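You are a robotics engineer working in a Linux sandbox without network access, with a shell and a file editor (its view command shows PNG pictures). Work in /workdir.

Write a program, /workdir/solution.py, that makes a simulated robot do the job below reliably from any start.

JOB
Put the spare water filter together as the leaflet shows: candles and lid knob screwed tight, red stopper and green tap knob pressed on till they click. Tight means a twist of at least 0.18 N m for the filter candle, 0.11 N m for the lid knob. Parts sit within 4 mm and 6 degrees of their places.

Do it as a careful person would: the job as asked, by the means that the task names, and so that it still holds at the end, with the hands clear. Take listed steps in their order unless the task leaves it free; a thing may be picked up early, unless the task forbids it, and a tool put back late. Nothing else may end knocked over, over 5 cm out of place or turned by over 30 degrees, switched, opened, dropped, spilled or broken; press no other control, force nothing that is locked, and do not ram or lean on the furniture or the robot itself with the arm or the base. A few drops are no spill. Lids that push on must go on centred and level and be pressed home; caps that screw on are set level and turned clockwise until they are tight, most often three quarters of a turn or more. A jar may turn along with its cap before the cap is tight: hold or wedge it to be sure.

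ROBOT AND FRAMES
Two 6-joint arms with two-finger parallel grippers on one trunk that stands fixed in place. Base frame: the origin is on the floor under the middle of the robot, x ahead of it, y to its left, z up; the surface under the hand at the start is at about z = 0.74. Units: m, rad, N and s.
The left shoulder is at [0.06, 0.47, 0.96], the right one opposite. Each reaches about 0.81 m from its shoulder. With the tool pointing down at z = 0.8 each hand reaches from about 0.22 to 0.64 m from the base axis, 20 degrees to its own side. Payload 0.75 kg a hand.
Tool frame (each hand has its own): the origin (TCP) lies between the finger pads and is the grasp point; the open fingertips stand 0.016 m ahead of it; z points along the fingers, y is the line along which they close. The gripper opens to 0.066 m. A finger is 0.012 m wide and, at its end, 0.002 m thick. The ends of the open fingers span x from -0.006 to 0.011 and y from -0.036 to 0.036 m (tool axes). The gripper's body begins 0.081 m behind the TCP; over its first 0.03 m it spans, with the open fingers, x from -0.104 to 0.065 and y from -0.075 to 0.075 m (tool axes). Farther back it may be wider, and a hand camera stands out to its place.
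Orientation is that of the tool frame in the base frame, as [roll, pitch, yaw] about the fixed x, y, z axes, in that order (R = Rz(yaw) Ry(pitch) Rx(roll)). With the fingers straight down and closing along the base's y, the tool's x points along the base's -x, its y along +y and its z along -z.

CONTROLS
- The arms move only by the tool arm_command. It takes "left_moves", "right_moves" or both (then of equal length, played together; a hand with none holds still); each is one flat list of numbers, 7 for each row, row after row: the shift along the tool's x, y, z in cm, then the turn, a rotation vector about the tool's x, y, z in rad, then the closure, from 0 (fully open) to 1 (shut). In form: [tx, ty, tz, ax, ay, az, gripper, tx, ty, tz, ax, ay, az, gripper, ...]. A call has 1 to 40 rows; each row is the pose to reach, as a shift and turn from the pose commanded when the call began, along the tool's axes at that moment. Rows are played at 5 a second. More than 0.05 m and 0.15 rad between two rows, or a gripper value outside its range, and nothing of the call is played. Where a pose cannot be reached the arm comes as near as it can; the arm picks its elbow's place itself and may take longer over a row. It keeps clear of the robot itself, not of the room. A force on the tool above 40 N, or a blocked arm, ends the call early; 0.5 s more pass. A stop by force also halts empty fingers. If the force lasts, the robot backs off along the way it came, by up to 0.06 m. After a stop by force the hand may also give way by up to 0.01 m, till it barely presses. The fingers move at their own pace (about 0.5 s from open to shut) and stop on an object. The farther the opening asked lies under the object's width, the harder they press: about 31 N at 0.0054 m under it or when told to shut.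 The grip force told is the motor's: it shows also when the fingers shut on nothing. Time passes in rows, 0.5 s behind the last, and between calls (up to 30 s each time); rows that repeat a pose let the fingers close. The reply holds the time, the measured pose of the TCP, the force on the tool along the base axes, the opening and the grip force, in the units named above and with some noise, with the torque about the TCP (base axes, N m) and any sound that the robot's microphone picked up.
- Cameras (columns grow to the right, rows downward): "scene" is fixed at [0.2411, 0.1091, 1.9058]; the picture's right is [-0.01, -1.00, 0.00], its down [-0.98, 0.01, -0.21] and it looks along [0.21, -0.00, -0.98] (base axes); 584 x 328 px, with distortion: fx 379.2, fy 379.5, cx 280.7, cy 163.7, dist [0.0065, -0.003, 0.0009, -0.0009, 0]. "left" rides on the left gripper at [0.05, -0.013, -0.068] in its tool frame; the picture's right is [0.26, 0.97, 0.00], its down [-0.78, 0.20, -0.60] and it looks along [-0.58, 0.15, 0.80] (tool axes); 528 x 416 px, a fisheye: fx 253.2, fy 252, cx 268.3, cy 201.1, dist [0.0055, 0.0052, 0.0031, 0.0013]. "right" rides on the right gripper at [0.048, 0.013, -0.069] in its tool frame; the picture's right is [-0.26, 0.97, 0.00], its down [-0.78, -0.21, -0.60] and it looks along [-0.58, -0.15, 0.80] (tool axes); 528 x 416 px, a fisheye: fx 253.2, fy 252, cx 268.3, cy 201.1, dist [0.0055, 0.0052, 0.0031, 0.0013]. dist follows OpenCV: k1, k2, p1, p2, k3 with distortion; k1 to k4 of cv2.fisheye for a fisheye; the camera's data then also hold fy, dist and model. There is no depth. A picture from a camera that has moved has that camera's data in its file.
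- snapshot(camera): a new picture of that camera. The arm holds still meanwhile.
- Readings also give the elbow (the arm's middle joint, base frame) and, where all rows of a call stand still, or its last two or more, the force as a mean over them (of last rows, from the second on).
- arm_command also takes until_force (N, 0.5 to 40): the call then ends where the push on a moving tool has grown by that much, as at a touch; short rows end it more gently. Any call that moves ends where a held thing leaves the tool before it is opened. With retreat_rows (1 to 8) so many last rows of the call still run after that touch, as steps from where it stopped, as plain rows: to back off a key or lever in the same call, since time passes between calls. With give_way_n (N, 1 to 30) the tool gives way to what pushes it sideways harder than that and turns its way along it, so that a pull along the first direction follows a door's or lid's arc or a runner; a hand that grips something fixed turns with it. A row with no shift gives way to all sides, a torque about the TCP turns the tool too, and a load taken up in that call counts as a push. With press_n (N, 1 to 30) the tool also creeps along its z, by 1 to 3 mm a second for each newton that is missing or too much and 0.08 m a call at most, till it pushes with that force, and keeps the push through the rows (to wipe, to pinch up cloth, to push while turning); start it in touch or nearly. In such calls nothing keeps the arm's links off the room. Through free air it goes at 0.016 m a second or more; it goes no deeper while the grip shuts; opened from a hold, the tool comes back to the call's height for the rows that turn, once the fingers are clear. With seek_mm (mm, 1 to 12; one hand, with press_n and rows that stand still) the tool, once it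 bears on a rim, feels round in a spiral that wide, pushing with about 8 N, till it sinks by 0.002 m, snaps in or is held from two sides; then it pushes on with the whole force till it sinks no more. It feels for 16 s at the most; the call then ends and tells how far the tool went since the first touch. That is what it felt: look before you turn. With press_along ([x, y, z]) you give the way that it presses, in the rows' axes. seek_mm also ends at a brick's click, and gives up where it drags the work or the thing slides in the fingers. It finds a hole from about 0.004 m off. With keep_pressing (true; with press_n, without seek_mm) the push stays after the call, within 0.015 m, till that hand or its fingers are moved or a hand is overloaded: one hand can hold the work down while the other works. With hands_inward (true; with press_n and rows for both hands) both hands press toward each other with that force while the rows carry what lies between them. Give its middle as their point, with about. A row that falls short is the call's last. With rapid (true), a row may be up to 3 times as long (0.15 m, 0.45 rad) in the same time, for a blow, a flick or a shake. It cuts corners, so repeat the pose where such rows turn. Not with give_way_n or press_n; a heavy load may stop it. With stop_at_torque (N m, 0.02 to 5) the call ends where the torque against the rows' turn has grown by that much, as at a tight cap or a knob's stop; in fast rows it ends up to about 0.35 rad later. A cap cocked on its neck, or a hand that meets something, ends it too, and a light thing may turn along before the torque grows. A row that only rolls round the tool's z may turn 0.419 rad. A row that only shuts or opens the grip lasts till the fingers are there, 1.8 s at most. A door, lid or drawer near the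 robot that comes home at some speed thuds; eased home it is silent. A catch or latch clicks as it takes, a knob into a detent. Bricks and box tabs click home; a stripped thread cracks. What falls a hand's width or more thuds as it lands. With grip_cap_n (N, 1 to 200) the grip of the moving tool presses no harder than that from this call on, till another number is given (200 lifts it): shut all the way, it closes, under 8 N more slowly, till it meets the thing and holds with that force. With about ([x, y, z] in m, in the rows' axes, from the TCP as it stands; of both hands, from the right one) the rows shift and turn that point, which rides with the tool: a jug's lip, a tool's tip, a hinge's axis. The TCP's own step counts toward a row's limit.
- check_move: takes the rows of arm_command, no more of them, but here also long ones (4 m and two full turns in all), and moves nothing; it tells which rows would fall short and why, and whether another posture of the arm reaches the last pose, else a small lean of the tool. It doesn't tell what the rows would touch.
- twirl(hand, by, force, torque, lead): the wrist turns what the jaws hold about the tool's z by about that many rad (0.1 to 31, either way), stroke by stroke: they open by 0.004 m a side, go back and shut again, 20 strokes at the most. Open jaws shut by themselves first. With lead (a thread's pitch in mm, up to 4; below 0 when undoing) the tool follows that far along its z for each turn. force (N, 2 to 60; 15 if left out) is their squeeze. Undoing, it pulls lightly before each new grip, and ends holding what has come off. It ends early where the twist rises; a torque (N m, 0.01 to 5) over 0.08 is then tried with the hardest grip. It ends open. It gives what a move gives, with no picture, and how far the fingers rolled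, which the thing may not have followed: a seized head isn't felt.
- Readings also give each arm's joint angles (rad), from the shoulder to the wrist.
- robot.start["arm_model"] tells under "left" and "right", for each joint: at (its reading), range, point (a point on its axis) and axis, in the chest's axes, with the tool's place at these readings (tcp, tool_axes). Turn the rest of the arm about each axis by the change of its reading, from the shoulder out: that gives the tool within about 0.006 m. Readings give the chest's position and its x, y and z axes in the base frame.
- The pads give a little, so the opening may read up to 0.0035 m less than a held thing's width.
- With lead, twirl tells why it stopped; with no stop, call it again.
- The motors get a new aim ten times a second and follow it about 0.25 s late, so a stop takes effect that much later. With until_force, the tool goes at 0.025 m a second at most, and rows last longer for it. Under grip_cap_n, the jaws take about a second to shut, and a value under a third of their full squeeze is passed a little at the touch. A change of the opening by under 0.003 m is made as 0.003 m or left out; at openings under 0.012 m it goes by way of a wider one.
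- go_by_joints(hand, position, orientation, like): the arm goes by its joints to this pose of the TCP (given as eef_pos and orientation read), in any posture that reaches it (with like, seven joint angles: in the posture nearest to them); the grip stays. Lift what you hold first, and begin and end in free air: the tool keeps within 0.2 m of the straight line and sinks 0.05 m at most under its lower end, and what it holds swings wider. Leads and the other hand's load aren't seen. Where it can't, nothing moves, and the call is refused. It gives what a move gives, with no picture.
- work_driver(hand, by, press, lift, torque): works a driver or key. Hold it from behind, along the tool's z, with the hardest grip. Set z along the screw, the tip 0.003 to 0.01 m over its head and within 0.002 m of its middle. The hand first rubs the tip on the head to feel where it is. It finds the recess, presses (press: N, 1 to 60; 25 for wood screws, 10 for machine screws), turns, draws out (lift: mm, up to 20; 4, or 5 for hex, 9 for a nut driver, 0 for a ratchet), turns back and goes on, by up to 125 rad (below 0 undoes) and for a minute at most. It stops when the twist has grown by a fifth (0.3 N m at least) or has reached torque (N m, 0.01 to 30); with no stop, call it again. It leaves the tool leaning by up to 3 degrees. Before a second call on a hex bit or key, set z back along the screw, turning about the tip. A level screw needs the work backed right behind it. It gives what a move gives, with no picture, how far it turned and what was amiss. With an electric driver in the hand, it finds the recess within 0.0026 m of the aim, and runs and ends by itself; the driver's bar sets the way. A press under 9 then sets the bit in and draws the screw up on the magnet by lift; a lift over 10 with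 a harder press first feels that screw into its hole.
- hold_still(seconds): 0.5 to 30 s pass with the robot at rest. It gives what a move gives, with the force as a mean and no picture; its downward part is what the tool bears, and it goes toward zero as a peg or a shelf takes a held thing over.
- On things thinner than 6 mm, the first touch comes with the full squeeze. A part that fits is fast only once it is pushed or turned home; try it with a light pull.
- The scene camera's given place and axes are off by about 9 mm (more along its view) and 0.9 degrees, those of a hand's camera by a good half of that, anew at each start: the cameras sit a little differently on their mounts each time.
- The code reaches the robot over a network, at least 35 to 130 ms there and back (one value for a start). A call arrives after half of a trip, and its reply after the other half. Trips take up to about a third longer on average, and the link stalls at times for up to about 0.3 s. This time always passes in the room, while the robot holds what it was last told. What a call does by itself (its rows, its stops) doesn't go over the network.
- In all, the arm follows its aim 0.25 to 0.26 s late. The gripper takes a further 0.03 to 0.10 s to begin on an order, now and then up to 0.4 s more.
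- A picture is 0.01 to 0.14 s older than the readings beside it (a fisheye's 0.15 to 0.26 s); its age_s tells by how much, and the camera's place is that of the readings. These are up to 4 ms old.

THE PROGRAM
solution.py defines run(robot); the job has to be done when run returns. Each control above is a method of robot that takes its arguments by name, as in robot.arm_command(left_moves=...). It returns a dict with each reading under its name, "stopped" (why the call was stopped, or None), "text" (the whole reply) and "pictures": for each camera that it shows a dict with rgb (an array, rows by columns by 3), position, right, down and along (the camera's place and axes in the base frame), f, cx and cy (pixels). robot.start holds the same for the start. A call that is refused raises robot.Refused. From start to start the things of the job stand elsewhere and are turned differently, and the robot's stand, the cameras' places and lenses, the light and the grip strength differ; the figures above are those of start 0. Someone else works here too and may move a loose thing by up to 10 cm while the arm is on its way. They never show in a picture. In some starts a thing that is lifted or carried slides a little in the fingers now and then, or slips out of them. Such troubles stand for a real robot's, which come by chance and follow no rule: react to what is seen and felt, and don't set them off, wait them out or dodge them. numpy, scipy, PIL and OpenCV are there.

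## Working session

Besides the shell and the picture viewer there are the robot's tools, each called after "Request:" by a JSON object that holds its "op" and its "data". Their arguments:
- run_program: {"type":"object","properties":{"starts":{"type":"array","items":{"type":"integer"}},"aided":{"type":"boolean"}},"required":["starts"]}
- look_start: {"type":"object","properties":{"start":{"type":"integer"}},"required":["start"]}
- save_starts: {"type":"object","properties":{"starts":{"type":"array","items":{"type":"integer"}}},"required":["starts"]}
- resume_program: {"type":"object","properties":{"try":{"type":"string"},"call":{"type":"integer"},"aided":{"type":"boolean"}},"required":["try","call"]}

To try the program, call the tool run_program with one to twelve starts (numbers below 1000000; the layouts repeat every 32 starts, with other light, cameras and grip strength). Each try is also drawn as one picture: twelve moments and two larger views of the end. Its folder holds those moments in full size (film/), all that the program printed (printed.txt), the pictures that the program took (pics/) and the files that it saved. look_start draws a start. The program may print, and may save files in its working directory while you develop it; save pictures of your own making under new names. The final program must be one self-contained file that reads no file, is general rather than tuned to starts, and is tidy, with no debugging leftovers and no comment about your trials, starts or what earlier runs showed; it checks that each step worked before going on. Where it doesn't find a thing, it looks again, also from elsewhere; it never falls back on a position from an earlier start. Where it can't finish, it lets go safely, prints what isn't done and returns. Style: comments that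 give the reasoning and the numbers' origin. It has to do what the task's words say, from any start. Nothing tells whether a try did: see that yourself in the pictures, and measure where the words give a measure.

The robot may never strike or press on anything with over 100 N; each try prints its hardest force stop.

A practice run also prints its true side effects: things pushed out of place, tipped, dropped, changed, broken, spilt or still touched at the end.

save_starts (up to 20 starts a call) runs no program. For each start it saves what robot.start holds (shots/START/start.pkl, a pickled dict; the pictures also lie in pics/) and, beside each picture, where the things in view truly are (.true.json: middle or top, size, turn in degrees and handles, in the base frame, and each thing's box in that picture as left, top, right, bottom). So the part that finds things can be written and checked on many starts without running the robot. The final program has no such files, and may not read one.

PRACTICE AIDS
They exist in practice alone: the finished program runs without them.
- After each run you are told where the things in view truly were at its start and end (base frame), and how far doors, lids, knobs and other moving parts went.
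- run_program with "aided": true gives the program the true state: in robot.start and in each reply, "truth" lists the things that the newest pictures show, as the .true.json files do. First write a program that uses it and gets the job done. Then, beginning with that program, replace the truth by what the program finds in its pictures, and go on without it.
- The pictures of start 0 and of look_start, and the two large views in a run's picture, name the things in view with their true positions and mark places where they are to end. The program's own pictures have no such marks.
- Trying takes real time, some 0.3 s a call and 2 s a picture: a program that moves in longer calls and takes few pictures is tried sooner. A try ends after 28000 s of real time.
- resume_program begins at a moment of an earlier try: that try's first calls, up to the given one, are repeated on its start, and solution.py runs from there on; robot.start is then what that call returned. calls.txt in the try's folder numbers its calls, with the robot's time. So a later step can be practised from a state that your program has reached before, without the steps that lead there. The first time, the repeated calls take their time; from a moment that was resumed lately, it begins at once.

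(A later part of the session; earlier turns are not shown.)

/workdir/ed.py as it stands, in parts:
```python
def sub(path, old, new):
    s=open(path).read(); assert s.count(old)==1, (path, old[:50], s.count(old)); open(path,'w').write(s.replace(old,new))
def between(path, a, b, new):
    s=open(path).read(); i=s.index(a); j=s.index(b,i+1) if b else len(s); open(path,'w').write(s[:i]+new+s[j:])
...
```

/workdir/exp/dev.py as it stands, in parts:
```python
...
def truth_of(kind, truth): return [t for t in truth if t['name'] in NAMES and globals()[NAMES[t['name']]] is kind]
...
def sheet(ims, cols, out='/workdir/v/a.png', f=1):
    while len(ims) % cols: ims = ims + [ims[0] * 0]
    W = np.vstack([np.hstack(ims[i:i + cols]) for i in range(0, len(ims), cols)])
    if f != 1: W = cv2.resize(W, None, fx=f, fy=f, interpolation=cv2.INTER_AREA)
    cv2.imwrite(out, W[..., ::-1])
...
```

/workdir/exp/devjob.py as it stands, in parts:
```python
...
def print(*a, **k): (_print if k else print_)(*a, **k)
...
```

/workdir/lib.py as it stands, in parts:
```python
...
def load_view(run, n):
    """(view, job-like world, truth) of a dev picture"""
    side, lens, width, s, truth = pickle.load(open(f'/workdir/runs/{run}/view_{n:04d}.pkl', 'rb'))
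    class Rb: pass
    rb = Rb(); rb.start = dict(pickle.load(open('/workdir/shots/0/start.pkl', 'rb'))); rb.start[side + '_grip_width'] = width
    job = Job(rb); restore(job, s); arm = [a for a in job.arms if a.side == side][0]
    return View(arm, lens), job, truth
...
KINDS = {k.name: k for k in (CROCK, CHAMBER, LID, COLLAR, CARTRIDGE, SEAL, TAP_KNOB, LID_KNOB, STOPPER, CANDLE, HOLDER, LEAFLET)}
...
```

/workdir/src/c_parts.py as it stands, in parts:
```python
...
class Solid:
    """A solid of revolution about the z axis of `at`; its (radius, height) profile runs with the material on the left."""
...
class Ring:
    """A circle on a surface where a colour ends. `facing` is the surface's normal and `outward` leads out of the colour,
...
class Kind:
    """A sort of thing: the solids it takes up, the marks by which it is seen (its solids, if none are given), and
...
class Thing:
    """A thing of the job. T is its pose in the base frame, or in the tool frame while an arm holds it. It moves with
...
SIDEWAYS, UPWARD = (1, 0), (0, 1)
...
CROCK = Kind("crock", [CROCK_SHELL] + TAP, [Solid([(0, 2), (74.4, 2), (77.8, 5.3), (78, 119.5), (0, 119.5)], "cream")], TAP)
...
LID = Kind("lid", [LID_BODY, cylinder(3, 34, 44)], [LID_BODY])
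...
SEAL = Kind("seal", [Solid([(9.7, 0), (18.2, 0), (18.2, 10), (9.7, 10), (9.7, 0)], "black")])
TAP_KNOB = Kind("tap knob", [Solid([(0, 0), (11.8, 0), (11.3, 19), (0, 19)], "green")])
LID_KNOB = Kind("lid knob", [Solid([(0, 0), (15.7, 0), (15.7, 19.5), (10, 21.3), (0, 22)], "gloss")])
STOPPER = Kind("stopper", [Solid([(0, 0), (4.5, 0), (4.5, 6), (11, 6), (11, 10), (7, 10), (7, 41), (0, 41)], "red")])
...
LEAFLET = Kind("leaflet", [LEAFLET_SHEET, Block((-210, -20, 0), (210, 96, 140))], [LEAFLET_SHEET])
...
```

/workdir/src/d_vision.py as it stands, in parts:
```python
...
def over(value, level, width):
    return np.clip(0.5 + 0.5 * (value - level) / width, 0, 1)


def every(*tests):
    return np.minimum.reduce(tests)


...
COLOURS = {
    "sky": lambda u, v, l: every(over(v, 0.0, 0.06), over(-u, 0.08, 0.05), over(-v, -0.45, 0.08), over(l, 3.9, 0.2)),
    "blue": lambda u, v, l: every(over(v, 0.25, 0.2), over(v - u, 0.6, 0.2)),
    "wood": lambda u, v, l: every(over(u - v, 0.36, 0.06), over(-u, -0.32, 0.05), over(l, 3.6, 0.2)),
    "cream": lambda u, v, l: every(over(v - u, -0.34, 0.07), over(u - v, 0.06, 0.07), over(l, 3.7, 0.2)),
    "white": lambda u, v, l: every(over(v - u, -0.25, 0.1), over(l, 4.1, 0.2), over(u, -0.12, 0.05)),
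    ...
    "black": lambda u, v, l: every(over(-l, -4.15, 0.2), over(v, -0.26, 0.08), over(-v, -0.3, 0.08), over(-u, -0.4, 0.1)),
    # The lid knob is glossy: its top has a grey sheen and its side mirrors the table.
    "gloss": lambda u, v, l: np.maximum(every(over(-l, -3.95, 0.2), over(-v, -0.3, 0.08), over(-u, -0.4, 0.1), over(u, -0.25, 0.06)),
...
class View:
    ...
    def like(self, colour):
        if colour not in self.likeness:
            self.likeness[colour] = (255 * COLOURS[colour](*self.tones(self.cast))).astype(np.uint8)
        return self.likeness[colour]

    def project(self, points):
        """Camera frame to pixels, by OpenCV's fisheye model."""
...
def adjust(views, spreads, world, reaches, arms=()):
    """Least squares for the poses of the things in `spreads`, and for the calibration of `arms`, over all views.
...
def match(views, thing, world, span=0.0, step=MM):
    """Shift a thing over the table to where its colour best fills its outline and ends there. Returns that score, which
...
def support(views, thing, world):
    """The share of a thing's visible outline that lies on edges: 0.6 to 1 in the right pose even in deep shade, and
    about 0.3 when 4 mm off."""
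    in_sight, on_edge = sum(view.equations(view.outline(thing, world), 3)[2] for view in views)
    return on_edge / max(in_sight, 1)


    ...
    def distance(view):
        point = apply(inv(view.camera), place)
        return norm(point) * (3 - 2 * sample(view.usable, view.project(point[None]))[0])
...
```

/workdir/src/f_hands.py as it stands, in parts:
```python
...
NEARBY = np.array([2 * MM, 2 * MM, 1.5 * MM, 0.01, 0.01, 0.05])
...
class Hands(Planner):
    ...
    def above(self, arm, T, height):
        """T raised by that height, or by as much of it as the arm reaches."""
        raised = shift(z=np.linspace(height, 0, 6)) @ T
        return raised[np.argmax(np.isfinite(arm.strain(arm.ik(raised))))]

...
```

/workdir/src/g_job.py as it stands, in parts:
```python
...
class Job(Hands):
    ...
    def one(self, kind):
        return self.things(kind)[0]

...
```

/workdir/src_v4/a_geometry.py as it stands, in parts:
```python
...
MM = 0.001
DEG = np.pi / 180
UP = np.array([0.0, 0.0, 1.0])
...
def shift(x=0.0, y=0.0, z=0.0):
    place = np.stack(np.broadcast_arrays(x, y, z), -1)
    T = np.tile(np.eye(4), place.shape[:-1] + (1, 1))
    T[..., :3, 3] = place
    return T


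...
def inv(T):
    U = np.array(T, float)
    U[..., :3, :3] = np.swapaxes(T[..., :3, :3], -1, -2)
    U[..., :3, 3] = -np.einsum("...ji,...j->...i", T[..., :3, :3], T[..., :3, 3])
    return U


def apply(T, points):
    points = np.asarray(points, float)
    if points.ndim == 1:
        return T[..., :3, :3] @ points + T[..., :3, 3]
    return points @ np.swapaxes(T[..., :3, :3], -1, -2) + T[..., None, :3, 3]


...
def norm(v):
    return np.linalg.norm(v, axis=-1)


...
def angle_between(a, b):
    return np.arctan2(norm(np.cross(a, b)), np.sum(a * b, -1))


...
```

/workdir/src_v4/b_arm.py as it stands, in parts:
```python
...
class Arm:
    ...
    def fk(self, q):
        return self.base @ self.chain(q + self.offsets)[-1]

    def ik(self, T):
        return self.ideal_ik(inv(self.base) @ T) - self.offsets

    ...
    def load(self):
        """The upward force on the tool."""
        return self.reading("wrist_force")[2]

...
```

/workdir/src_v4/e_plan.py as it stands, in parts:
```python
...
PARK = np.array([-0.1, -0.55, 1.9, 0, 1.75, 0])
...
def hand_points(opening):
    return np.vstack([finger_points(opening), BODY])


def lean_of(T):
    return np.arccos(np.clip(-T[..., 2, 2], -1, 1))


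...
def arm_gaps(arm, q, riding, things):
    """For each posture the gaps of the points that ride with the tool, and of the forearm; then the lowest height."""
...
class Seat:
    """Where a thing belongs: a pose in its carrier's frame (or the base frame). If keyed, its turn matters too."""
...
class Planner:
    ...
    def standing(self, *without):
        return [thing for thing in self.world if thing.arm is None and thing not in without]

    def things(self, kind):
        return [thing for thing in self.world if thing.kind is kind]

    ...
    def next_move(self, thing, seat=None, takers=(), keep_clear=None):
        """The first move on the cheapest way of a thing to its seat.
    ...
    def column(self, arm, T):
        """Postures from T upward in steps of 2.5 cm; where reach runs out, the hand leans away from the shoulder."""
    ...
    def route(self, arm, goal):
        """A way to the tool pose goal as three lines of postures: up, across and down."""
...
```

```bash
cd /workdir && cat > exp/r1.py <<'E'
# score/support of true and false fits in close views
import sys,random
exec(open('/workdir/lib.py').read())
random.seed(1); out=[]
def fit(v,t,W):
    match([v],t,W,10*MM,3.5*MM); adjust([v],{t:NEARBY},W,(10,5,3,2)); s=match([v],t,W); return s,support([v],t,W),t.in_sight
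for run in sys.argv[2:]:
    fs=sorted(glob.glob(f'/workdir/runs/{run}/view_*.pkl'))[18:]
    for f in fs:
        n=int(f[-8:-4]); v,job,tt=load_view(run,n)
        if not tt or v.arm.held: continue
        tool=v.arm.fk(v.q); W=job.world
        for t in W:
            if t.arm or t.kind in (LEAFLET,CROCK) or t.fitted: continue
            p=apply(inv(v.camera),t.middle)
            if norm(p)>0.24 or angle_between(p,UP)>0.6: continue
            ts=truth_of(t.kind,tt)
            if not ts or min(norm(t.middle-u['centre']) for u in ts)>0.012: continue
            T=t.T; r=fit(v,t,W)
            if r[2]<20: t.T=T; continue
            out.append((run,n,t.name,'true',norm(p))+r)
            if t.kind in (SEAL,LID_KNOB):
                o=Thing(SEAL if t.kind is LID_KNOB else LID_KNOB,shift(*t.T[:3,3])); out.append((run,n,o.name,'swap',norm(p))+fit(v,o,[u for u in W if u is not t]))
            for k in range(2):
                a=random.random()*6.3; d=random.uniform(.03,.07)+(.02 if t.kind.reach>.03 else 0)
                o=Thing(t.kind,shift(d*np.cos(a),d*np.sin(a))@T)
                if t.kind.reach<0.07 and min(u.distance(apply(o.T,o.kind.skin)).min() for u in W if not u.arm)<5*MM: continue
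                r=fit(v,o,W if t.kind.reach<0.07 else [u for u in W if u is not t])
                if r[2]>20: out.append((run,n,t.name,'none',norm(p))+r)
            t.T=T
pickle.dump(out,open(sys.argv[1],'wb'))
E
(time python3 exp/r1.py /tmp/r1a.pkl $(cd runs; ls -d 029_*)) 2>&1 | tail -4 & (python3 exp/r1.py /tmp/r1b.pkl $(cd runs; ls -d 028_*)) 2>&1 | tail -4; wait
cat > exp/r2.py <<'E'
import pickle,numpy as np,collections
D=pickle.load(open('/tmp/r1a.pkl','rb'))+pickle.load(open('/tmp/r1b.pkl','rb'))
G=collections.defaultdict(list)
for e in D: G[e[2],e[3]].append(e)
for k in sorted(G):
    a=np.array([e[5:7] for e in G[k]]); c=a[:,0]+a[:,1]; q=[0,2,10,50] if k[1]=='true' else [50,90,98,100]
    print(f'{k[0]:14s}{k[1]} n={len(a):4d} score',np.percentile(a[:,0],q).round(2),'support',np.percentile(a[:,1],q).round(2),'sum',np.percentile(c,q).round(2))
E
python3 exp/r2.py
```

```text
real	0m43.584s
user	0m39.682s
sys	0m2.150s
candle        none n= 126 score [0.   0.01 0.06 0.18] support [0.   0.11 0.3  0.4 ] sum [0.   0.14 0.32 0.58]
candle        true n= 146 score [0.23 0.26 0.42 0.56] support [0.42 0.67 0.82 0.94] sum [0.71 0.93 1.26 1.51]
cartridge     none n=  39 score [0.   0.03 0.06 0.11] support [0.02 0.16 0.32 0.37] sum [0.03 0.2  0.36 0.39]
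cartridge     true n=  47 score [0.2  0.22 0.34 0.69] support [0.57 0.67 0.82 0.94] sum [0.77 0.89 1.17 1.62]
collar        none n=  90 score [0.01 0.02 0.03 0.04] support [0.14 0.2  0.26 0.28] sum [0.15 0.21 0.29 0.3 ]
collar        true n=  45 score [0.57 0.57 0.61 0.69] support [0.83 0.83 0.84 0.91] sum [1.42 1.43 1.47 1.59]
holder        none n= 181 score [0.07 0.35 0.46 0.56] support [0.19 0.5  0.69 0.85] sum [0.28 0.85 1.18 1.39]
holder        true n= 110 score [0.04 0.29 0.68 0.71] support [0.22 0.69 1.   1.  ] sum [0.26 0.97 1.67 1.71]
lid           none n= 100 score [0.04 0.06 0.07 0.08] support [0.07 0.13 0.16 0.21] sum [0.11 0.18 0.21 0.29]
lid           true n=  50 score [0.44 0.54 0.56 0.64] support [0.81 0.84 0.86 0.93] sum [1.36 1.36 1.43 1.59]
lid knob      none n=  95 score [0.   0.04 0.15 0.42] support [0.   0.18 0.41 0.63] sum [0.   0.19 0.53 1.05]
lid knob      swap n= 137 score [0.18 0.49 0.56 0.6 ] support [0.63 0.78 0.86 0.96] sum [0.81 1.23 1.42 1.5 ]
lid knob      true n=  79 score [0.19 0.2  0.28 0.63] support [0.39 0.44 0.69 0.96] sum [0.59 0.64 1.05 1.59]
seal          none n=  67 score [0.   0.03 0.09 0.11] support [0.   0.11 0.21 0.24] sum [0.   0.15 0.29 0.32]
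seal          swap n=  79 score [0.26 0.32 0.34 0.36] support [0.47 0.54 0.6  0.61] sum [0.73 0.82 0.88 0.95]
seal          true n= 137 score [0.05 0.09 0.18 0.28] support [0.55 0.67 0.79 0.92] sum [0.68 0.9  0.99 1.16]
stopper       none n=  60 score [0.   0.   0.06 0.12] support [0.   0.14 0.26 0.39] sum [0.   0.14 0.34 0.39]
stopper       true n=  62 score [0.49 0.49 0.51 0.58] support [0.65 0.71 0.78 0.9 ] sum [1.14 1.23 1.28 1.48]
tap knob      none n=  49 score [0.   0.   0.02 0.03] support [0.   0.15 0.19 0.21] sum [0.   0.15 0.19 0.21]
tap knob      true n=  35 score [0.54 0.56 0.58 0.68] support [0.91 0.92 0.95 1.  ] sum [1.52 1.53 1.55 1.67]
upper chamber none n=  92 score [0.03 0.07 0.12 0.16] support [0.15 0.28 0.33 0.35] sum [0.19 0.34 0.38 0.41]
upper chamber true n=  46 score [0.41 0.46 0.57 0.75] support [0.56 0.74 0.88 0.99] sum [0.97 1.22 1.48 1.72]
```

```bash
cd /workdir && cat > /tmp/a.py <<'E'
exec(open('/workdir/lib.py').read())
D=pickle.load(open('/tmp/r1a.pkl','rb'))+pickle.load(open('/tmp/r1b.pkl','rb'))
E=sorted([e for e in D if e[2]=='lid knob' and e[3]=='true'],key=lambda e:e[5]+e[6])[:12]+sorted([e for e in D if e[2]=='seal' and e[3]=='true'],key=lambda e:e[5])[:24:4]
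ims=[]
for e in E:
    print(e[:3],np.round(e[4:],2))
    v,job,tt=load_view(e[0],e[1]); k=KINDS[e[2]]
    t=min(job.things(k),key=lambda t:angle_between(apply(inv(v.camera),t.middle),UP))
    c=v.project(apply(inv(v.camera),t.middle)); R=60
    M=np.array([[-2.4,0,2.4*(c[0]+R)],[0,-2.4,2.4*(c[1]+R)]])
    a=cv2.warpAffine((255*(v.lens['rgb']/255.)**.7).astype(np.uint8),M,(288,288),flags=cv2.INTER_CUBIC); b=cv2.warpAffine(v.like(k.marks[0].colour),M,(288,288))
    ims.append(np.hstack([a,np.dstack([b]*3)]))
sheet(ims,3)
E
python3 /tmp/a.py
```

```text
('029_start100', 1264, 'lid knob') [ 0.16  0.2   0.39 46.  ]
('029_start100', 1207, 'lid knob') [ 0.22  0.2   0.41 32.  ]
('029_start115', 140, 'lid knob') [ 0.14  0.21  0.46 56.  ]
('028_start99', 564, 'lid knob') [ 0.2   0.22  0.52 27.  ]
('029_start100', 1347, 'lid knob') [ 0.15  0.32  0.49 49.  ]
('029_start100', 1389, 'lid knob') [ 0.14  0.22  0.71 56.  ]
('028_start104', 149, 'lid knob') [ 0.13  0.44  0.53 57.  ]
('029_start115', 165, 'lid knob') [ 0.14  0.41  0.61 57.  ]
('028_start115', 1466, 'lid knob') [ 0.2   0.19  0.86 29.  ]
('028_start108', 180, 'lid knob') [ 0.13  0.47  0.61 57.  ]
('028_start115', 972, 'lid knob') [ 0.2   0.37  0.73 22.  ]
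('029_start99', 522, 'lid knob') [ 0.2   0.21  0.89 27.  ]
('029_start102', 736, 'seal') [ 0.21  0.05  0.9  20.  ]
('029_start102', 801, 'seal') [ 0.21  0.1   1.   30.  ]
('028_start104', 776, 'seal') [ 0.2   0.15  0.97 33.  ]
('029_start100', 844, 'seal') [ 0.2   0.17  0.98 53.  ]
('028_start111', 905, 'seal') [ 0.21  0.18  0.98 50.  ]
('029_start103', 730, 'seal') [ 0.21  0.18  0.88 50.  ]
```

View /workdir/v/a.png

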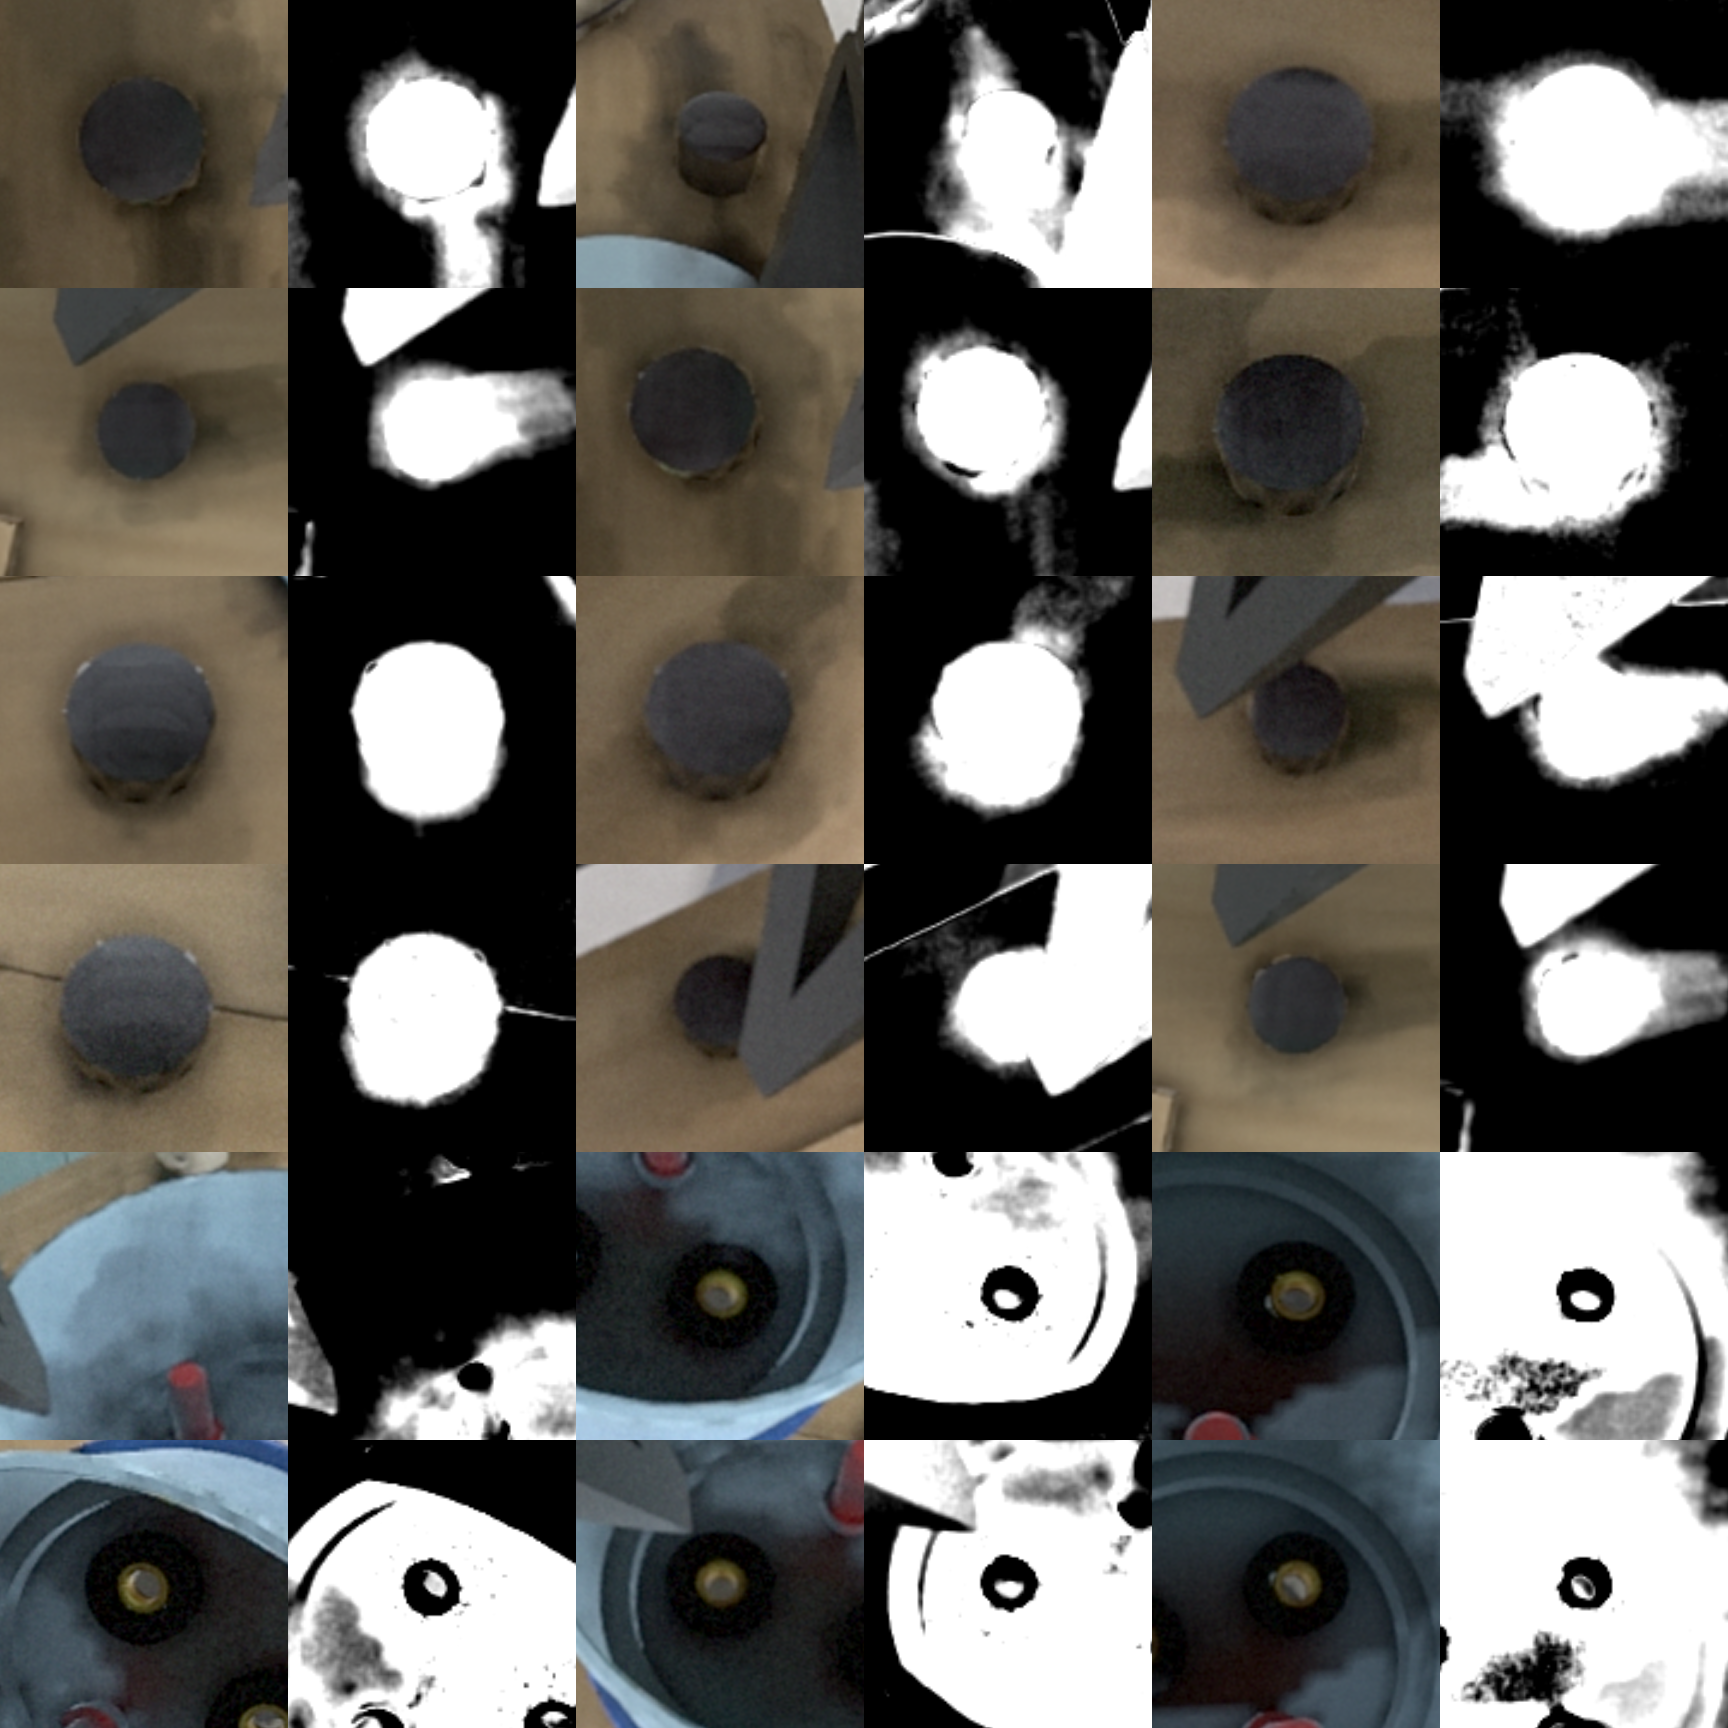

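```bash
cd /workdir && cp -r src src_v5 && cat > /tmp/e.py <<'E'
from ed import *
sub(C,'''LID_KNOB = Kind("lid knob", [Solid([(0, 0), (15.7, 0), (15.7, 19.5), (10, 21.3), (0, 22)], "gloss")])''',
'''# The lid knob's side mirrors the table, so it is seen by its top.
LID_KNOB = Kind("lid knob", [Solid([(0, 0), (15.7, 0), (15.7, 19.5), (10, 21.3), (0, 22)])], [Ring(15.7, 19.5, UPWARD, SIDEWAYS, "grey")])''')
between(D,'''    # The lid knob is glossy''','''    "hole":''','''    "grey": lambda u, v, l: every(over(u, -0.13, 0.05), COLOURS["finger"](u, v, l - 0.1)),
''')
E
cat ed.py; PYTHONPATH=. python3 /tmp/e.py; grep -n -B1 -A2 '"grey":' src/d_vision.py
sed -i 's/if t.arm or t.kind in (LEAFLET,CROCK) or t.fitted: continue/if t.arm or t.kind in (LEAFLET,CROCK) or t.fitted or (t.carrier and t.kind is SEAL) or (os.environ.get("K") and t.name not in os.environ["K"]): continue/' exp/r1.py
export K="seal,lid knob"; (python3 exp/r1.py /tmp/r1a.pkl $(cd runs; ls -d 029_*)) 2>&1 | tail -4 & (python3 exp/r1.py /tmp/r1b.pkl $(cd runs; ls -d 028_*)) 2>&1 | tail -4; wait; python3 exp/r2.py
```

```text
def sub(path, old, new):
    s=open(path).read(); assert s.count(old)==1, (path, old[:50], s.count(old)); open(path,'w').write(s.replace(old,new))
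def between(path, a, b, new):
    s=open(path).read(); i=s.index(a); j=s.index(b,i+1) if b else len(s); open(path,'w').write(s[:i]+new+s[j:])
A,B,C,D,P,H,J=['/workdir/src/'+n+'.py' for n in ('a_geometry','b_arm','c_parts','d_vision','e_plan','f_hands','g_job')]
25-    "black": lambda u, v, l: every(over(-l, -4.15, 0.2), over(v, -0.26, 0.08), over(-v, -0.3, 0.08), over(-u, -0.4, 0.1)),
26:    "grey": lambda u, v, l: every(over(u, -0.13, 0.05), COLOURS["finger"](u, v, l - 0.1)),
27-    "hole": lambda u, v, l: every(over(-l, -4.2, 0.3), over(-v, -0.1, 0.1)),
28-    "finger": lambda u, v, l: every(over(-l, -4.6, 0.2), over(v, -0.16, 0.08), over(u, -0.2, 0.06), over(-v, -0.25, 0.08)),
lid           none n= 100 score [0.04 0.06 0.07 0.09] support [0.07 0.13 0.19 0.23] sum [0.11 0.18 0.23 0.32]
lid           true n=  50 score [0.44 0.54 0.56 0.64] support [0.81 0.84 0.86 0.93] sum [1.36 1.36 1.43 1.59]
lid knob      none n=  83 score [0.   0.   0.01 0.16] support [0.   0.09 0.24 0.32] sum [0.   0.09 0.29 0.38]
lid knob      swap n=  63 score [0.4  0.49 0.55 0.56] support [0.56 0.77 0.88 0.96] sum [0.99 1.21 1.26 1.52]
lid knob      true n=  70 score [0.33 0.38 0.53 0.61] support [0.5  0.82 0.92 1.  ] sum [0.83 1.27 1.47 1.58]
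seal          none n=  70 score [0.   0.04 0.07 0.1 ] support [0.   0.14 0.23 0.31] sum [0.   0.18 0.27 0.33]
seal          swap n=  70 score [0.29 0.34 0.35 0.37] support [0.47 0.54 0.58 0.59] sum [0.75 0.85 0.91 0.92]
seal          true n=  63 score [0.3  0.33 0.41 0.45] support [0.82 0.84 0.9  0.96] sum [1.15 1.24 1.31 1.42]
```

```bash
cd /workdir && grep -n -E "^ *13(0[5-9]|1[0-1])\b" runs/029_start100/calls.txt | cut -c1-700; head -5 runs/029_start100/calls.txt | cut -c1-300; ls runs/029_start100 | grep -v view_ | tr '\n' ' '
```

```text
1305:1305 1817.0 s arm_command
1306:1306 1819.0 s arm_command
1307:1307 1822.1 s arm_command
1308:1308 1826.0 s arm_command
1309:1309 1829.2 s arm_command
1310:1310 1830.0 s arm_command
1311:1311 1831.8 s arm_command
1 3.4 s arm_command
2 6.2 s arm_command
3 8.0 s arm_command
4 8.8 s arm_command
5 8.9 s snapshot
calls.txt ck_0.pkl ck_1.pkl ck_10.pkl ck_11.pkl ck_12.pkl ck_13.pkl ck_14.pkl ck_15.pkl ck_2.pkl ck_3.pkl ck_4.pkl ck_5.pkl ck_6.pkl ck_7.pkl ck_8.pkl ck_9.pkl film film.png log.txt pics printed.txt solution.py 
```

```bash
cd /workdir && cat > /tmp/a.py <<'E'
exec(open('/workdir/lib.py').read())
v,job,tt=load_view('029_start100',1304); v2,job2,tt2=load_view('029_start100',1318)
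arm=job2.arms[0]
print('view1304',v.arm.side,v.q,'view1318',v2.arm.side,v2.q, v2.arm.fk(v2.q)[:3,3])
class FA(Arm):
    q=property(lambda s:s._q); width=property(lambda s:0.066)
for a in job2.arms: a.__class__=FA; a._q=PARK.copy()
if v.arm.side=='left': arm._q=v.q
T=arm.fk(v2.q)
lines=job2.route(arm,T); print([len(l) for l in lines])
path=np.vstack([arm.q]+[l for l in lines if len(l)])
pts=hand_points(0.066)
for a,b in zip(path,path[1:]):
    qs=np.linspace(a,b,max(2,int(abs(b-a).max()/0.1)+1))
    for q in qs[1:]:
        g,h=arm_gaps(arm,q[None],pts,job2.standing()); k=g[0].argmin()
        print(q.round(2),arm.fk(q)[:3,3].round(3),round(g.min()/MM,1),(pts[k]/MM).round(0) if k<len(pts) else 'forearm %d'%(k-len(pts)))
    print('--')
E
python3 /tmp/a.py; ls runs/029_start100/film
```

```text
view1304 left [ 1.3335  0.6491  1.0657 -0.281   1.5054  1.3551] view1318 left [0.9692 0.5409 1.8986 1.1929 0.5365 1.2463] [0.256  0.0161 0.8063]
00_0s.png
01_54s.png
02_104s.png
03_197s.png
04_309s.png
05_477s.png
06_762s.png
07_940s.png
08_1158s.png
09_1429s.png
10_1762s.png
11_2138s.pngTraceback (most recent call last):
  File "/tmp/a.py", line 10, in <module>
    lines=job2.route(arm,T); print([len(l) for l in lines])
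  File "<string>", line 1425, in route
Mishap: the left arm has no free way
```

```bash
cd /workdir && cat > /tmp/a.py <<'E'
exec(open('/workdir/lib.py').read())
v,job,tt=load_view('029_start100',1304); v2,job2,tt2=load_view('029_start100',1318)
arm=job2.arms[0]
for t in job2.world: print(t.name,t.T[:3,3])
class FA(Arm):
    q=property(lambda s:s._q); width=property(lambda s:0.066)
for a in job2.arms: a.__class__=FA; a._q=PARK.copy()
arm._q=v.q
pts=hand_points(0.066)
def show(q):
    g,h=arm_gaps(arm,q[None],pts,job2.standing()); k=g[0].argmin()
    print(q.round(2),arm.fk(q)[:3,3].round(3),round(g.min()/MM,1),(pts[k]/MM).round(0) if k<len(pts) else 'forearm %d'%(k-len(pts)), round(h[0]/MM))
show(v.q); show(v2.q)
m=job2.next_move(job2.one(LID_KNOB),Seat(job2.one(LID),shift(z=.034))); print(m.cost,lean_of(m.tool)/DEG)
show(arm.ik(m.tool)); T=job2.above(arm,m.tool,0.05); show(arm.ik(T))
for q in job2.column(arm,T): show(q)
print('route')
lines=job2.route(arm,T); print([len(l) for l in lines])
path=np.vstack([arm.q]+[l for l in lines if len(l)])
for a,b in zip(path,path[1:]):
    qs=np.linspace(a,b,max(2,int(abs(b-a).max()/0.1)+1))
    for q in qs[1:]: show(q)
    print('--')
E
python3 /tmp/a.py
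```

```text
lid [ 0.3376 -0.0695  0.9502]
collar [ 0.3401 -0.0669  0.8537]
upper chamber [ 0.3388 -0.07    0.8631]
crock [ 0.3402 -0.0676  0.7402]
leaflet [0.7656 0.1724 0.7403]
cartridge [ 0.3396 -0.0667  0.763 ]
stopper [ 0.3743 -0.0756  0.8672]
tap knob [ 0.2205 -0.0536  0.7964]
candle [ 0.3222 -0.0978  0.8669]
candle [ 0.3316 -0.0385  0.867 ]
lid knob [0.2547 0.0091 0.74  ]
seal [ 0.3223 -0.0978  0.8659]
seal [ 0.3316 -0.0385  0.866 ]
holder [ 0.3124 -0.3406  0.7405]
[ 1.33  0.65  1.07 -0.28  1.51  1.36] [ 0.232 -0.015  0.931] 19.3 [-19. -56. -39.] 167
[0.97 0.54 1.9  1.19 0.54 1.25] [0.256 0.016 0.806] 1.5 [ 28. -57. -49.] 52
7.678340917422861 39.99994021181204
[0.97 0.67 1.88 1.37 0.51 1.04] [0.256 0.015 0.759] 1.5 [ 14. -43.  -8.] 4
[0.97 0.54 1.89 1.18 0.55 1.26] [0.256 0.015 0.809] -1.0 [ 28. -57. -47.] 54
[0.97 0.54 1.89 1.18 0.55 1.26] [0.256 0.015 0.809] -1.0 [ 28. -57. -47.] 54
[0.97 0.48 1.89 1.09 0.57 1.37] [0.256 0.015 0.834] -1.0 [ 17. -49. -23.] 79
[0.97 0.42 1.88 1.   0.6  1.47] [0.256 0.015 0.859] -2.0 [ 13. -40.  -1.] 104
[0.97 0.37 1.86 0.92 0.64 1.57] [0.256 0.015 0.884] 3.0 [ -1. -33.  18.] 129
[0.97 0.32 1.84 0.85 0.69 1.66] [0.256 0.015 0.909] 5.0 [  9. -33.  18.] 154
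[0.97 0.28 1.81 0.79 0.73 1.74] [0.256 0.015 0.934] 4.0 [ 17. -49. -23.] 179
[0.97 0.24 1.77 0.73 0.79 1.82] [0.256 0.015 0.959] 3.5 [ 11. -35.   8.] 204
[0.97 0.21 1.73 0.68 0.84 1.89] [0.256 0.015 0.984] 11.4 [ -1. -33.  18.] 229
[0.97 0.18 1.67 0.64 0.9  1.95] [0.256 0.015 1.009] 30.0 forearm 0 254
[0.97 0.16 1.62 0.61 0.97 2.01] [0.256 0.015 1.034] 30.0 forearm 0 279
route
[2, 1, 8]
[ 1.33  0.64  1.   -0.28  1.58  1.34] [ 0.232 -0.015  0.956] 22.5 [ -9. -43.  -8.] 192
--
[ 1.33  0.64  0.92 -0.28  1.66  1.31] [ 0.232 -0.015  0.981] 26.5 [ -1. -33.  18.] 217
--
[ 1.29  0.59  1.01 -0.18  1.57  1.39] [ 0.232 -0.013  0.977] 24.0 [ -5. -37.   5.] 216
[ 1.25  0.54  1.09 -0.08  1.49  1.46] [ 0.231 -0.011  0.975] 22.3 [ -5. -37.   5.] 216
[1.21 0.48 1.17 0.03 1.41 1.53] [ 0.231 -0.008  0.976] 21.4 [ -3. -35.   8.] 215
[1.17 0.43 1.26 0.13 1.32 1.6 ] [ 0.231 -0.006  0.978] 20.9 [ -2. -34.  12.] 216
[1.13 0.38 1.34 0.23 1.24 1.67] [ 0.232 -0.003  0.982] 19.8 [ -1. -33.  18.] 220
[1.09 0.33 1.42 0.34 1.15 1.74] [ 0.235 -0.     0.988] 20.7 [ -1. -33.  18.] 226
[1.05 0.28 1.51 0.44 1.07 1.81] [0.24  0.003 0.994] 23.6 [ -1. -33.  18.] 234
[1.01 0.23 1.59 0.54 0.99 1.88] [0.247 0.008 1.002] 29.5 [ -1. -33.  18.] 244
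[0.97 0.18 1.67 0.64 0.9  1.95] [0.256 0.015 1.009] 30.0 forearm 0 254
--
[0.97 0.21 1.73 0.68 0.84 1.89] [0.256 0.015 0.984] 11.4 [ -1. -33.  18.] 229
--
[0.97 0.24 1.77 0.73 0.79 1.82] [0.256 0.015 0.959] 3.5 [ 11. -35.   8.] 204
--
[0.97 0.28 1.81 0.79 0.73 1.74] [0.256 0.015 0.934] 4.0 [ 17. -49. -23.] 179
--
[0.97 0.32 1.84 0.85 0.69 1.66] [0.256 0.015 0.909] 5.0 [  9. -33.  18.] 154
--
[0.97 0.37 1.86 0.92 0.64 1.57] [0.256 0.015 0.884] 3.0 [ -1. -33.  18.] 129
--
[0.97 0.42 1.88 1.   0.6  1.47] [0.256 0.015 0.859] -2.0 [ 13. -40.  -1.] 104
--
[0.97 0.48 1.89 1.09 0.57 1.37] [0.256 0.015 0.834] -1.0 [ 17. -49. -23.] 79
--
[0.97 0.54 1.89 1.18 0.55 1.26] [0.256 0.015 0.809] -1.0 [ 28. -57. -47.] 54
--
```

```bash
cd /workdir && awk -F'[][]' '$2>=590 && $2<=1060' runs/029_start118/log.txt | cut -c1-200; cat pk.sh
```

```text
[592]  let_go stopper 3.3 1.3 0.6 tilt 97/97 
[592]  next_move stopper right lean 47 cost 9.2 from [ 0.461 -0.44 ] -> holder [ 0.375 -0.342  0.75 ]
[602]   saw holder 0.5 -1.5 0.5 yaw 0.5 score 0.79 n 80 moved 7.5/0.7
[608]   saw stopper 3.3 1.4 0.2 tilt 97/97 score 0.68 n 68 moved 0.4/0.6
[619]  lower -0.0 F 2
[621]  close stopper w 12.4 relax moved [0.5 0.2 0.3] close moved [-0.3  0.2  0.2] F 1
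[621]  grasp stopper width 12.4 tool miss [0.1 1.2 0.5]
[624]   saw held stopper 3.8 1.6 0.2 tilt 97/98 score 0.40 n 17 moved 2.0/0.9
[631]   saw held stopper 0.9 -0.7 -2.7 tilt 1/1 score 0.42 n 18 moved 0.7/0.7
[631]   saw holder 0.1 -1.4 0.5 yaw 0.4 score 0.69 n 32 moved 0.4/0.1
[646]  lower 3.5 F 8 held stopper 0.8 -0.7 -1.3 tilt 2/1 | stopper in holder: 62.0 -1.1 31.0 tilt 1 yaw -117/-89
[649]  let_go stopper 1.6 -0.6 0.2 stopper in holder: 62.0 -1.1 31.0 tilt 0 yaw -117/-89
[649]  next_move stopper right lean 5 cost 0.2 from [ 0.379 -0.335] -> upper chamber [ 0.384 -0.079  0.867]
[661]   saw upper chamber -1.9 -1.8 0.9 yaw 0.1 score 0.78 n 210 moved 0.6/0.7
[668]   saw stopper 1.4 -1.5 -0.4 score 0.50 n 51 moved 1.2/0.4
[676]  lower -0.1 F 1
[678]  close stopper w 12.6 relax moved [ 0.  -0.  -0.1] close moved [0.7 0.4 0.1] F 3
[678]  grasp stopper width 12.6 tool miss [ 0.5  0.1 -0.1]
[681]   saw held stopper 1.4 -1.6 -0.6 score 0.54 n 29 moved 0.3/0.0
[688]   saw held stopper -1.6 -0.3 3.2 tilt 5/1 score 0.45 n 26 moved 4.2/5.6
[688]   slide accepted stopper -1.6 -0.3 3.2 tilt 5/1
[688]   saw upper chamber -1.7 -1.9 1.0 yaw 0.1 score 0.68 n 133 moved 0.2/0.2
[697]  lower 10.0 F 9 held stopper -0.8 -0.8 2.7 tilt 0/7 | stopper in upper chamber: 0.2 34.2 27.0 tilt 7 yaw 131/-105
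[712]  lower 12.9 F 8 held stopper -1.6 -0.7 2.6 tilt 0/6 | stopper in upper chamber: 0.1 38.3 30.0 tilt 6 yaw 131/-105
[727]  lower 12.7 F 8 held stopper -0.8 -1.1 3.4 tilt 0/6 | stopper in upper chamber: 0.6 36.4 29.0 tilt 6 yaw 131/-105
[739]  lower 12.9 F 6 held stopper -0.7 -1.1 3.7 tilt 1/6 | stopper in upper chamber: -0.6 37.1 29.0 tilt 6 yaw 130/-105
[752]  lower 12.7 F 6 held stopper -0.9 -0.3 3.4 tilt 1/7 | stopper in upper chamber: 1.6 36.7 29.0 tilt 7 yaw 130/-105
[770]  lower 10.1 F 8 held stopper -1.2 -0.6 2.9 tilt 1/6 | stopper in upper chamber: 0.2 34.2 27.0 tilt 6 yaw 130/-105
[788]  lower 12.7 F 16 held stopper -0.8 -1.2 2.5 tilt 1/6 | stopper in upper chamber: 0.3 37.4 30.0 tilt 6 yaw 129/-105
[804]  lower 13.1 F 9 held stopper -1.7 -0.3 2.8 tilt 1/7 | stopper in upper chamber: 3.5 37.2 30.0 tilt 7 yaw 130/-105
[813]  lower 12.8 F 8 held stopper -0.7 -1.2 3.6 tilt 0/6 | stopper in upper chamber: 1.6 36.7 29.0 tilt 6 yaw 129/-105
[824]  lower 13.1 F 6 held stopper -1.1 -0.2 2.8 tilt 0/7 | stopper in upper chamber: 3.8 36.2 30.0 tilt 7 yaw 129/-105
[835]  lower 12.8 F 7 held stopper -0.9 -1.0 3.6 tilt 1/7 | stopper in upper chamber: 1.3 37.6 29.0 tilt 7 yaw 129/-105
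[846]  lower 13.0 F 8 held stopper -1.7 -1.0 2.7 tilt 0/7 | stopper in upper chamber: 2.0 38.8 30.0 tilt 7 yaw 130/-105
[857]  lower 11.5 F 8 held stopper -1.0 -1.0 3.2 tilt 1/7 | stopper in upper chamber: -0.1 35.2 28.0 tilt 7 yaw 130/-105
[869]  lower 13.1 F 7 held stopper -1.1 -0.6 2.9 tilt 0/6 | stopper in upper chamber: -1.1 40.2 30.0 tilt 6 yaw 129/-106
[880]  lower 12.7 F 6 held stopper -1.0 -0.5 3.5 tilt 0/7 | stopper in upper chamber: -1.3 37.1 29.0 tilt 7 yaw 129/-106
[892]  lower 13.0 F 9 held stopper -0.8 -0.9 2.8 tilt 1/6 | stopper in upper chamber: -1.8 37.8 30.0 tilt 6 yaw 129/-105
[901]  lower 12.6 F 6 held stopper -1.6 -0.8 3.4 tilt 1/7 | stopper in upper chamber: 0.6 36.4 29.0 tilt 7 yaw 129/-105
[915]  lower 13.1 F 6 held stopper -1.4 -0.1 2.9 tilt 1/7 | stopper in upper chamber: -4.4 37.2 30.0 tilt 7 yaw 129/-106
[923]  lower 12.3 F 5 held stopper -0.7 -0.3 3.0 tilt 1/6 | stopper in upper chamber: -0.0 36.4 29.0 tilt 6 yaw 128/-106
[940]  lower 10.1 F 8 held stopper -1.0 -0.3 2.8 tilt 1/6 | stopper in upper chamber: 0.2 34.2 27.0 tilt 6 yaw 129/-105
[942] MISHAP the stopper does not go in; trying again
[946]   saw held stopper -1.5 0.0 1.5 tilt 1/6 score 0.47 n 26 moved 1.1/0.2
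[953]   saw held stopper -0.2 -0.5 0.6 tilt 4/6 score 0.56 n 28 moved 2.1/4.0
[953]   slide accepted stopper -0.2 -0.5 0.6 tilt 4/6
[953]   saw holder 0.2 -1.0 1.0 yaw 1.0 score 0.67 n 32 moved 1.2/0.5
[971]  lower 6.3 F 8 held stopper -0.3 -0.8 0.5 tilt 1/3 | stopper in holder: -61.0 0.0 32.0 tilt 3 yaw -122/-90
[974]  let_go stopper -0.8 -2.0 0.3 stopper in holder: -62.0 0.0 31.0 tilt 0 yaw -122/-90
[974]  next_move stopper right lean 10 cost 0.3 from [ 0.376 -0.211] -> upper chamber [ 0.384 -0.079  0.866]
[987]   saw upper chamber -2.4 -1.8 1.1 yaw 0.6 score 0.75 n 224 moved 1.2/0.5
[993]   saw stopper -0.1 -2.0 -0.0 score 0.49 n 51 moved 0.7/0.3
[997]  lower -0.7 F 2
[999]  close stopper w 12.4 relax moved [-0.1 -0.5 -0.2] close moved [ 0.4 -0.6  0.2] F -0
[999]  grasp stopper width 12.4 tool miss [ 1.4 -0.3 -0.7]
[1002]   saw held stopper -0.9 -2.0 -1.2 tilt 1/1 score 0.57 n 24 moved 0.6/0.2
[1008]   saw held stopper -1.9 0.6 0.0 tilt 4/1 score 0.52 n 22 moved 1.1/3.4
[1008]   saw upper chamber -2.0 -1.9 1.5 yaw 0.8 score 0.70 n 79 moved 0.6/0.2
[1024]  lower 3.9 F 8 held stopper -1.8 0.2 -1.8 tilt 1/2 | stopper in upper chamber: -0.4 36.1 26.0 tilt 2 yaw 128/-105
[1031]    >> arm_command {} heard: snap
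[1031]  press F 19
[1034]  let_go stopper -2.1 -0.8 1.3 stopper in upper chamber: -0.4 36.1 24.0 tilt 0 yaw 126/-105
[1034] STACK [346. -77.] -105.0 t0 | cartridge 0 -0 60 | collar -1 -0 122 | chamber -1 1 169 y0 | knob -1 -120 66 | stopper -1 37 146
[1034] CHECKPOINT 7 t=1254 real=1993 in calls=1917 cpu=55 mem=367
[1034] STEP put the first seal on
[1034]  next_move seal right lean 0 cost 1.6 from [ 0.481 -0.364] -> upper chamber [ 0.344 -0.037  0.866]
[1046]   saw upper chamber -1.7 -1.1 1.4 yaw 0.5 score 0.64 n 306 moved 0.4/0.4
[1053]   saw seal -10.3 -217.1 1.4 score 0.41 n 68 moved 1.6/0.2
#!/bin/bash
# pk.sh run "thing in carrier" [n]: the first n pecks of each insertion
for d in runs/$1_start*; do grep -E "next_move|lower .*\| $2|let_go.*$2" $d/log.txt | sed -E 's/\[[0-9]+\] +lower ([-0-9.]+) F ([-0-9]+) held [a-z ]+ ([-0-9.]+ [-0-9.]+ [-0-9.]+).*: ([-0-9. ]+) tilt ([0-9]+).*/h\1 ez \3 @\4 t\5/; s/ez [-0-9.]+ [-0-9.]+ /e/; s/.*let_go.*: ([-0-9. ]+) tilt ([0-9]+).*/=> \1 t\2/' | awk -v N=${3:-3} -v S=${d##*start} '/next_move/{if(n)print S" n="n":"o; n=0;o="";next} /^=>/{o=o" "$0;next} {n++; if(n<=N) o=o" | "$0} END{if(n)print S" n="n":"o}'; done
```

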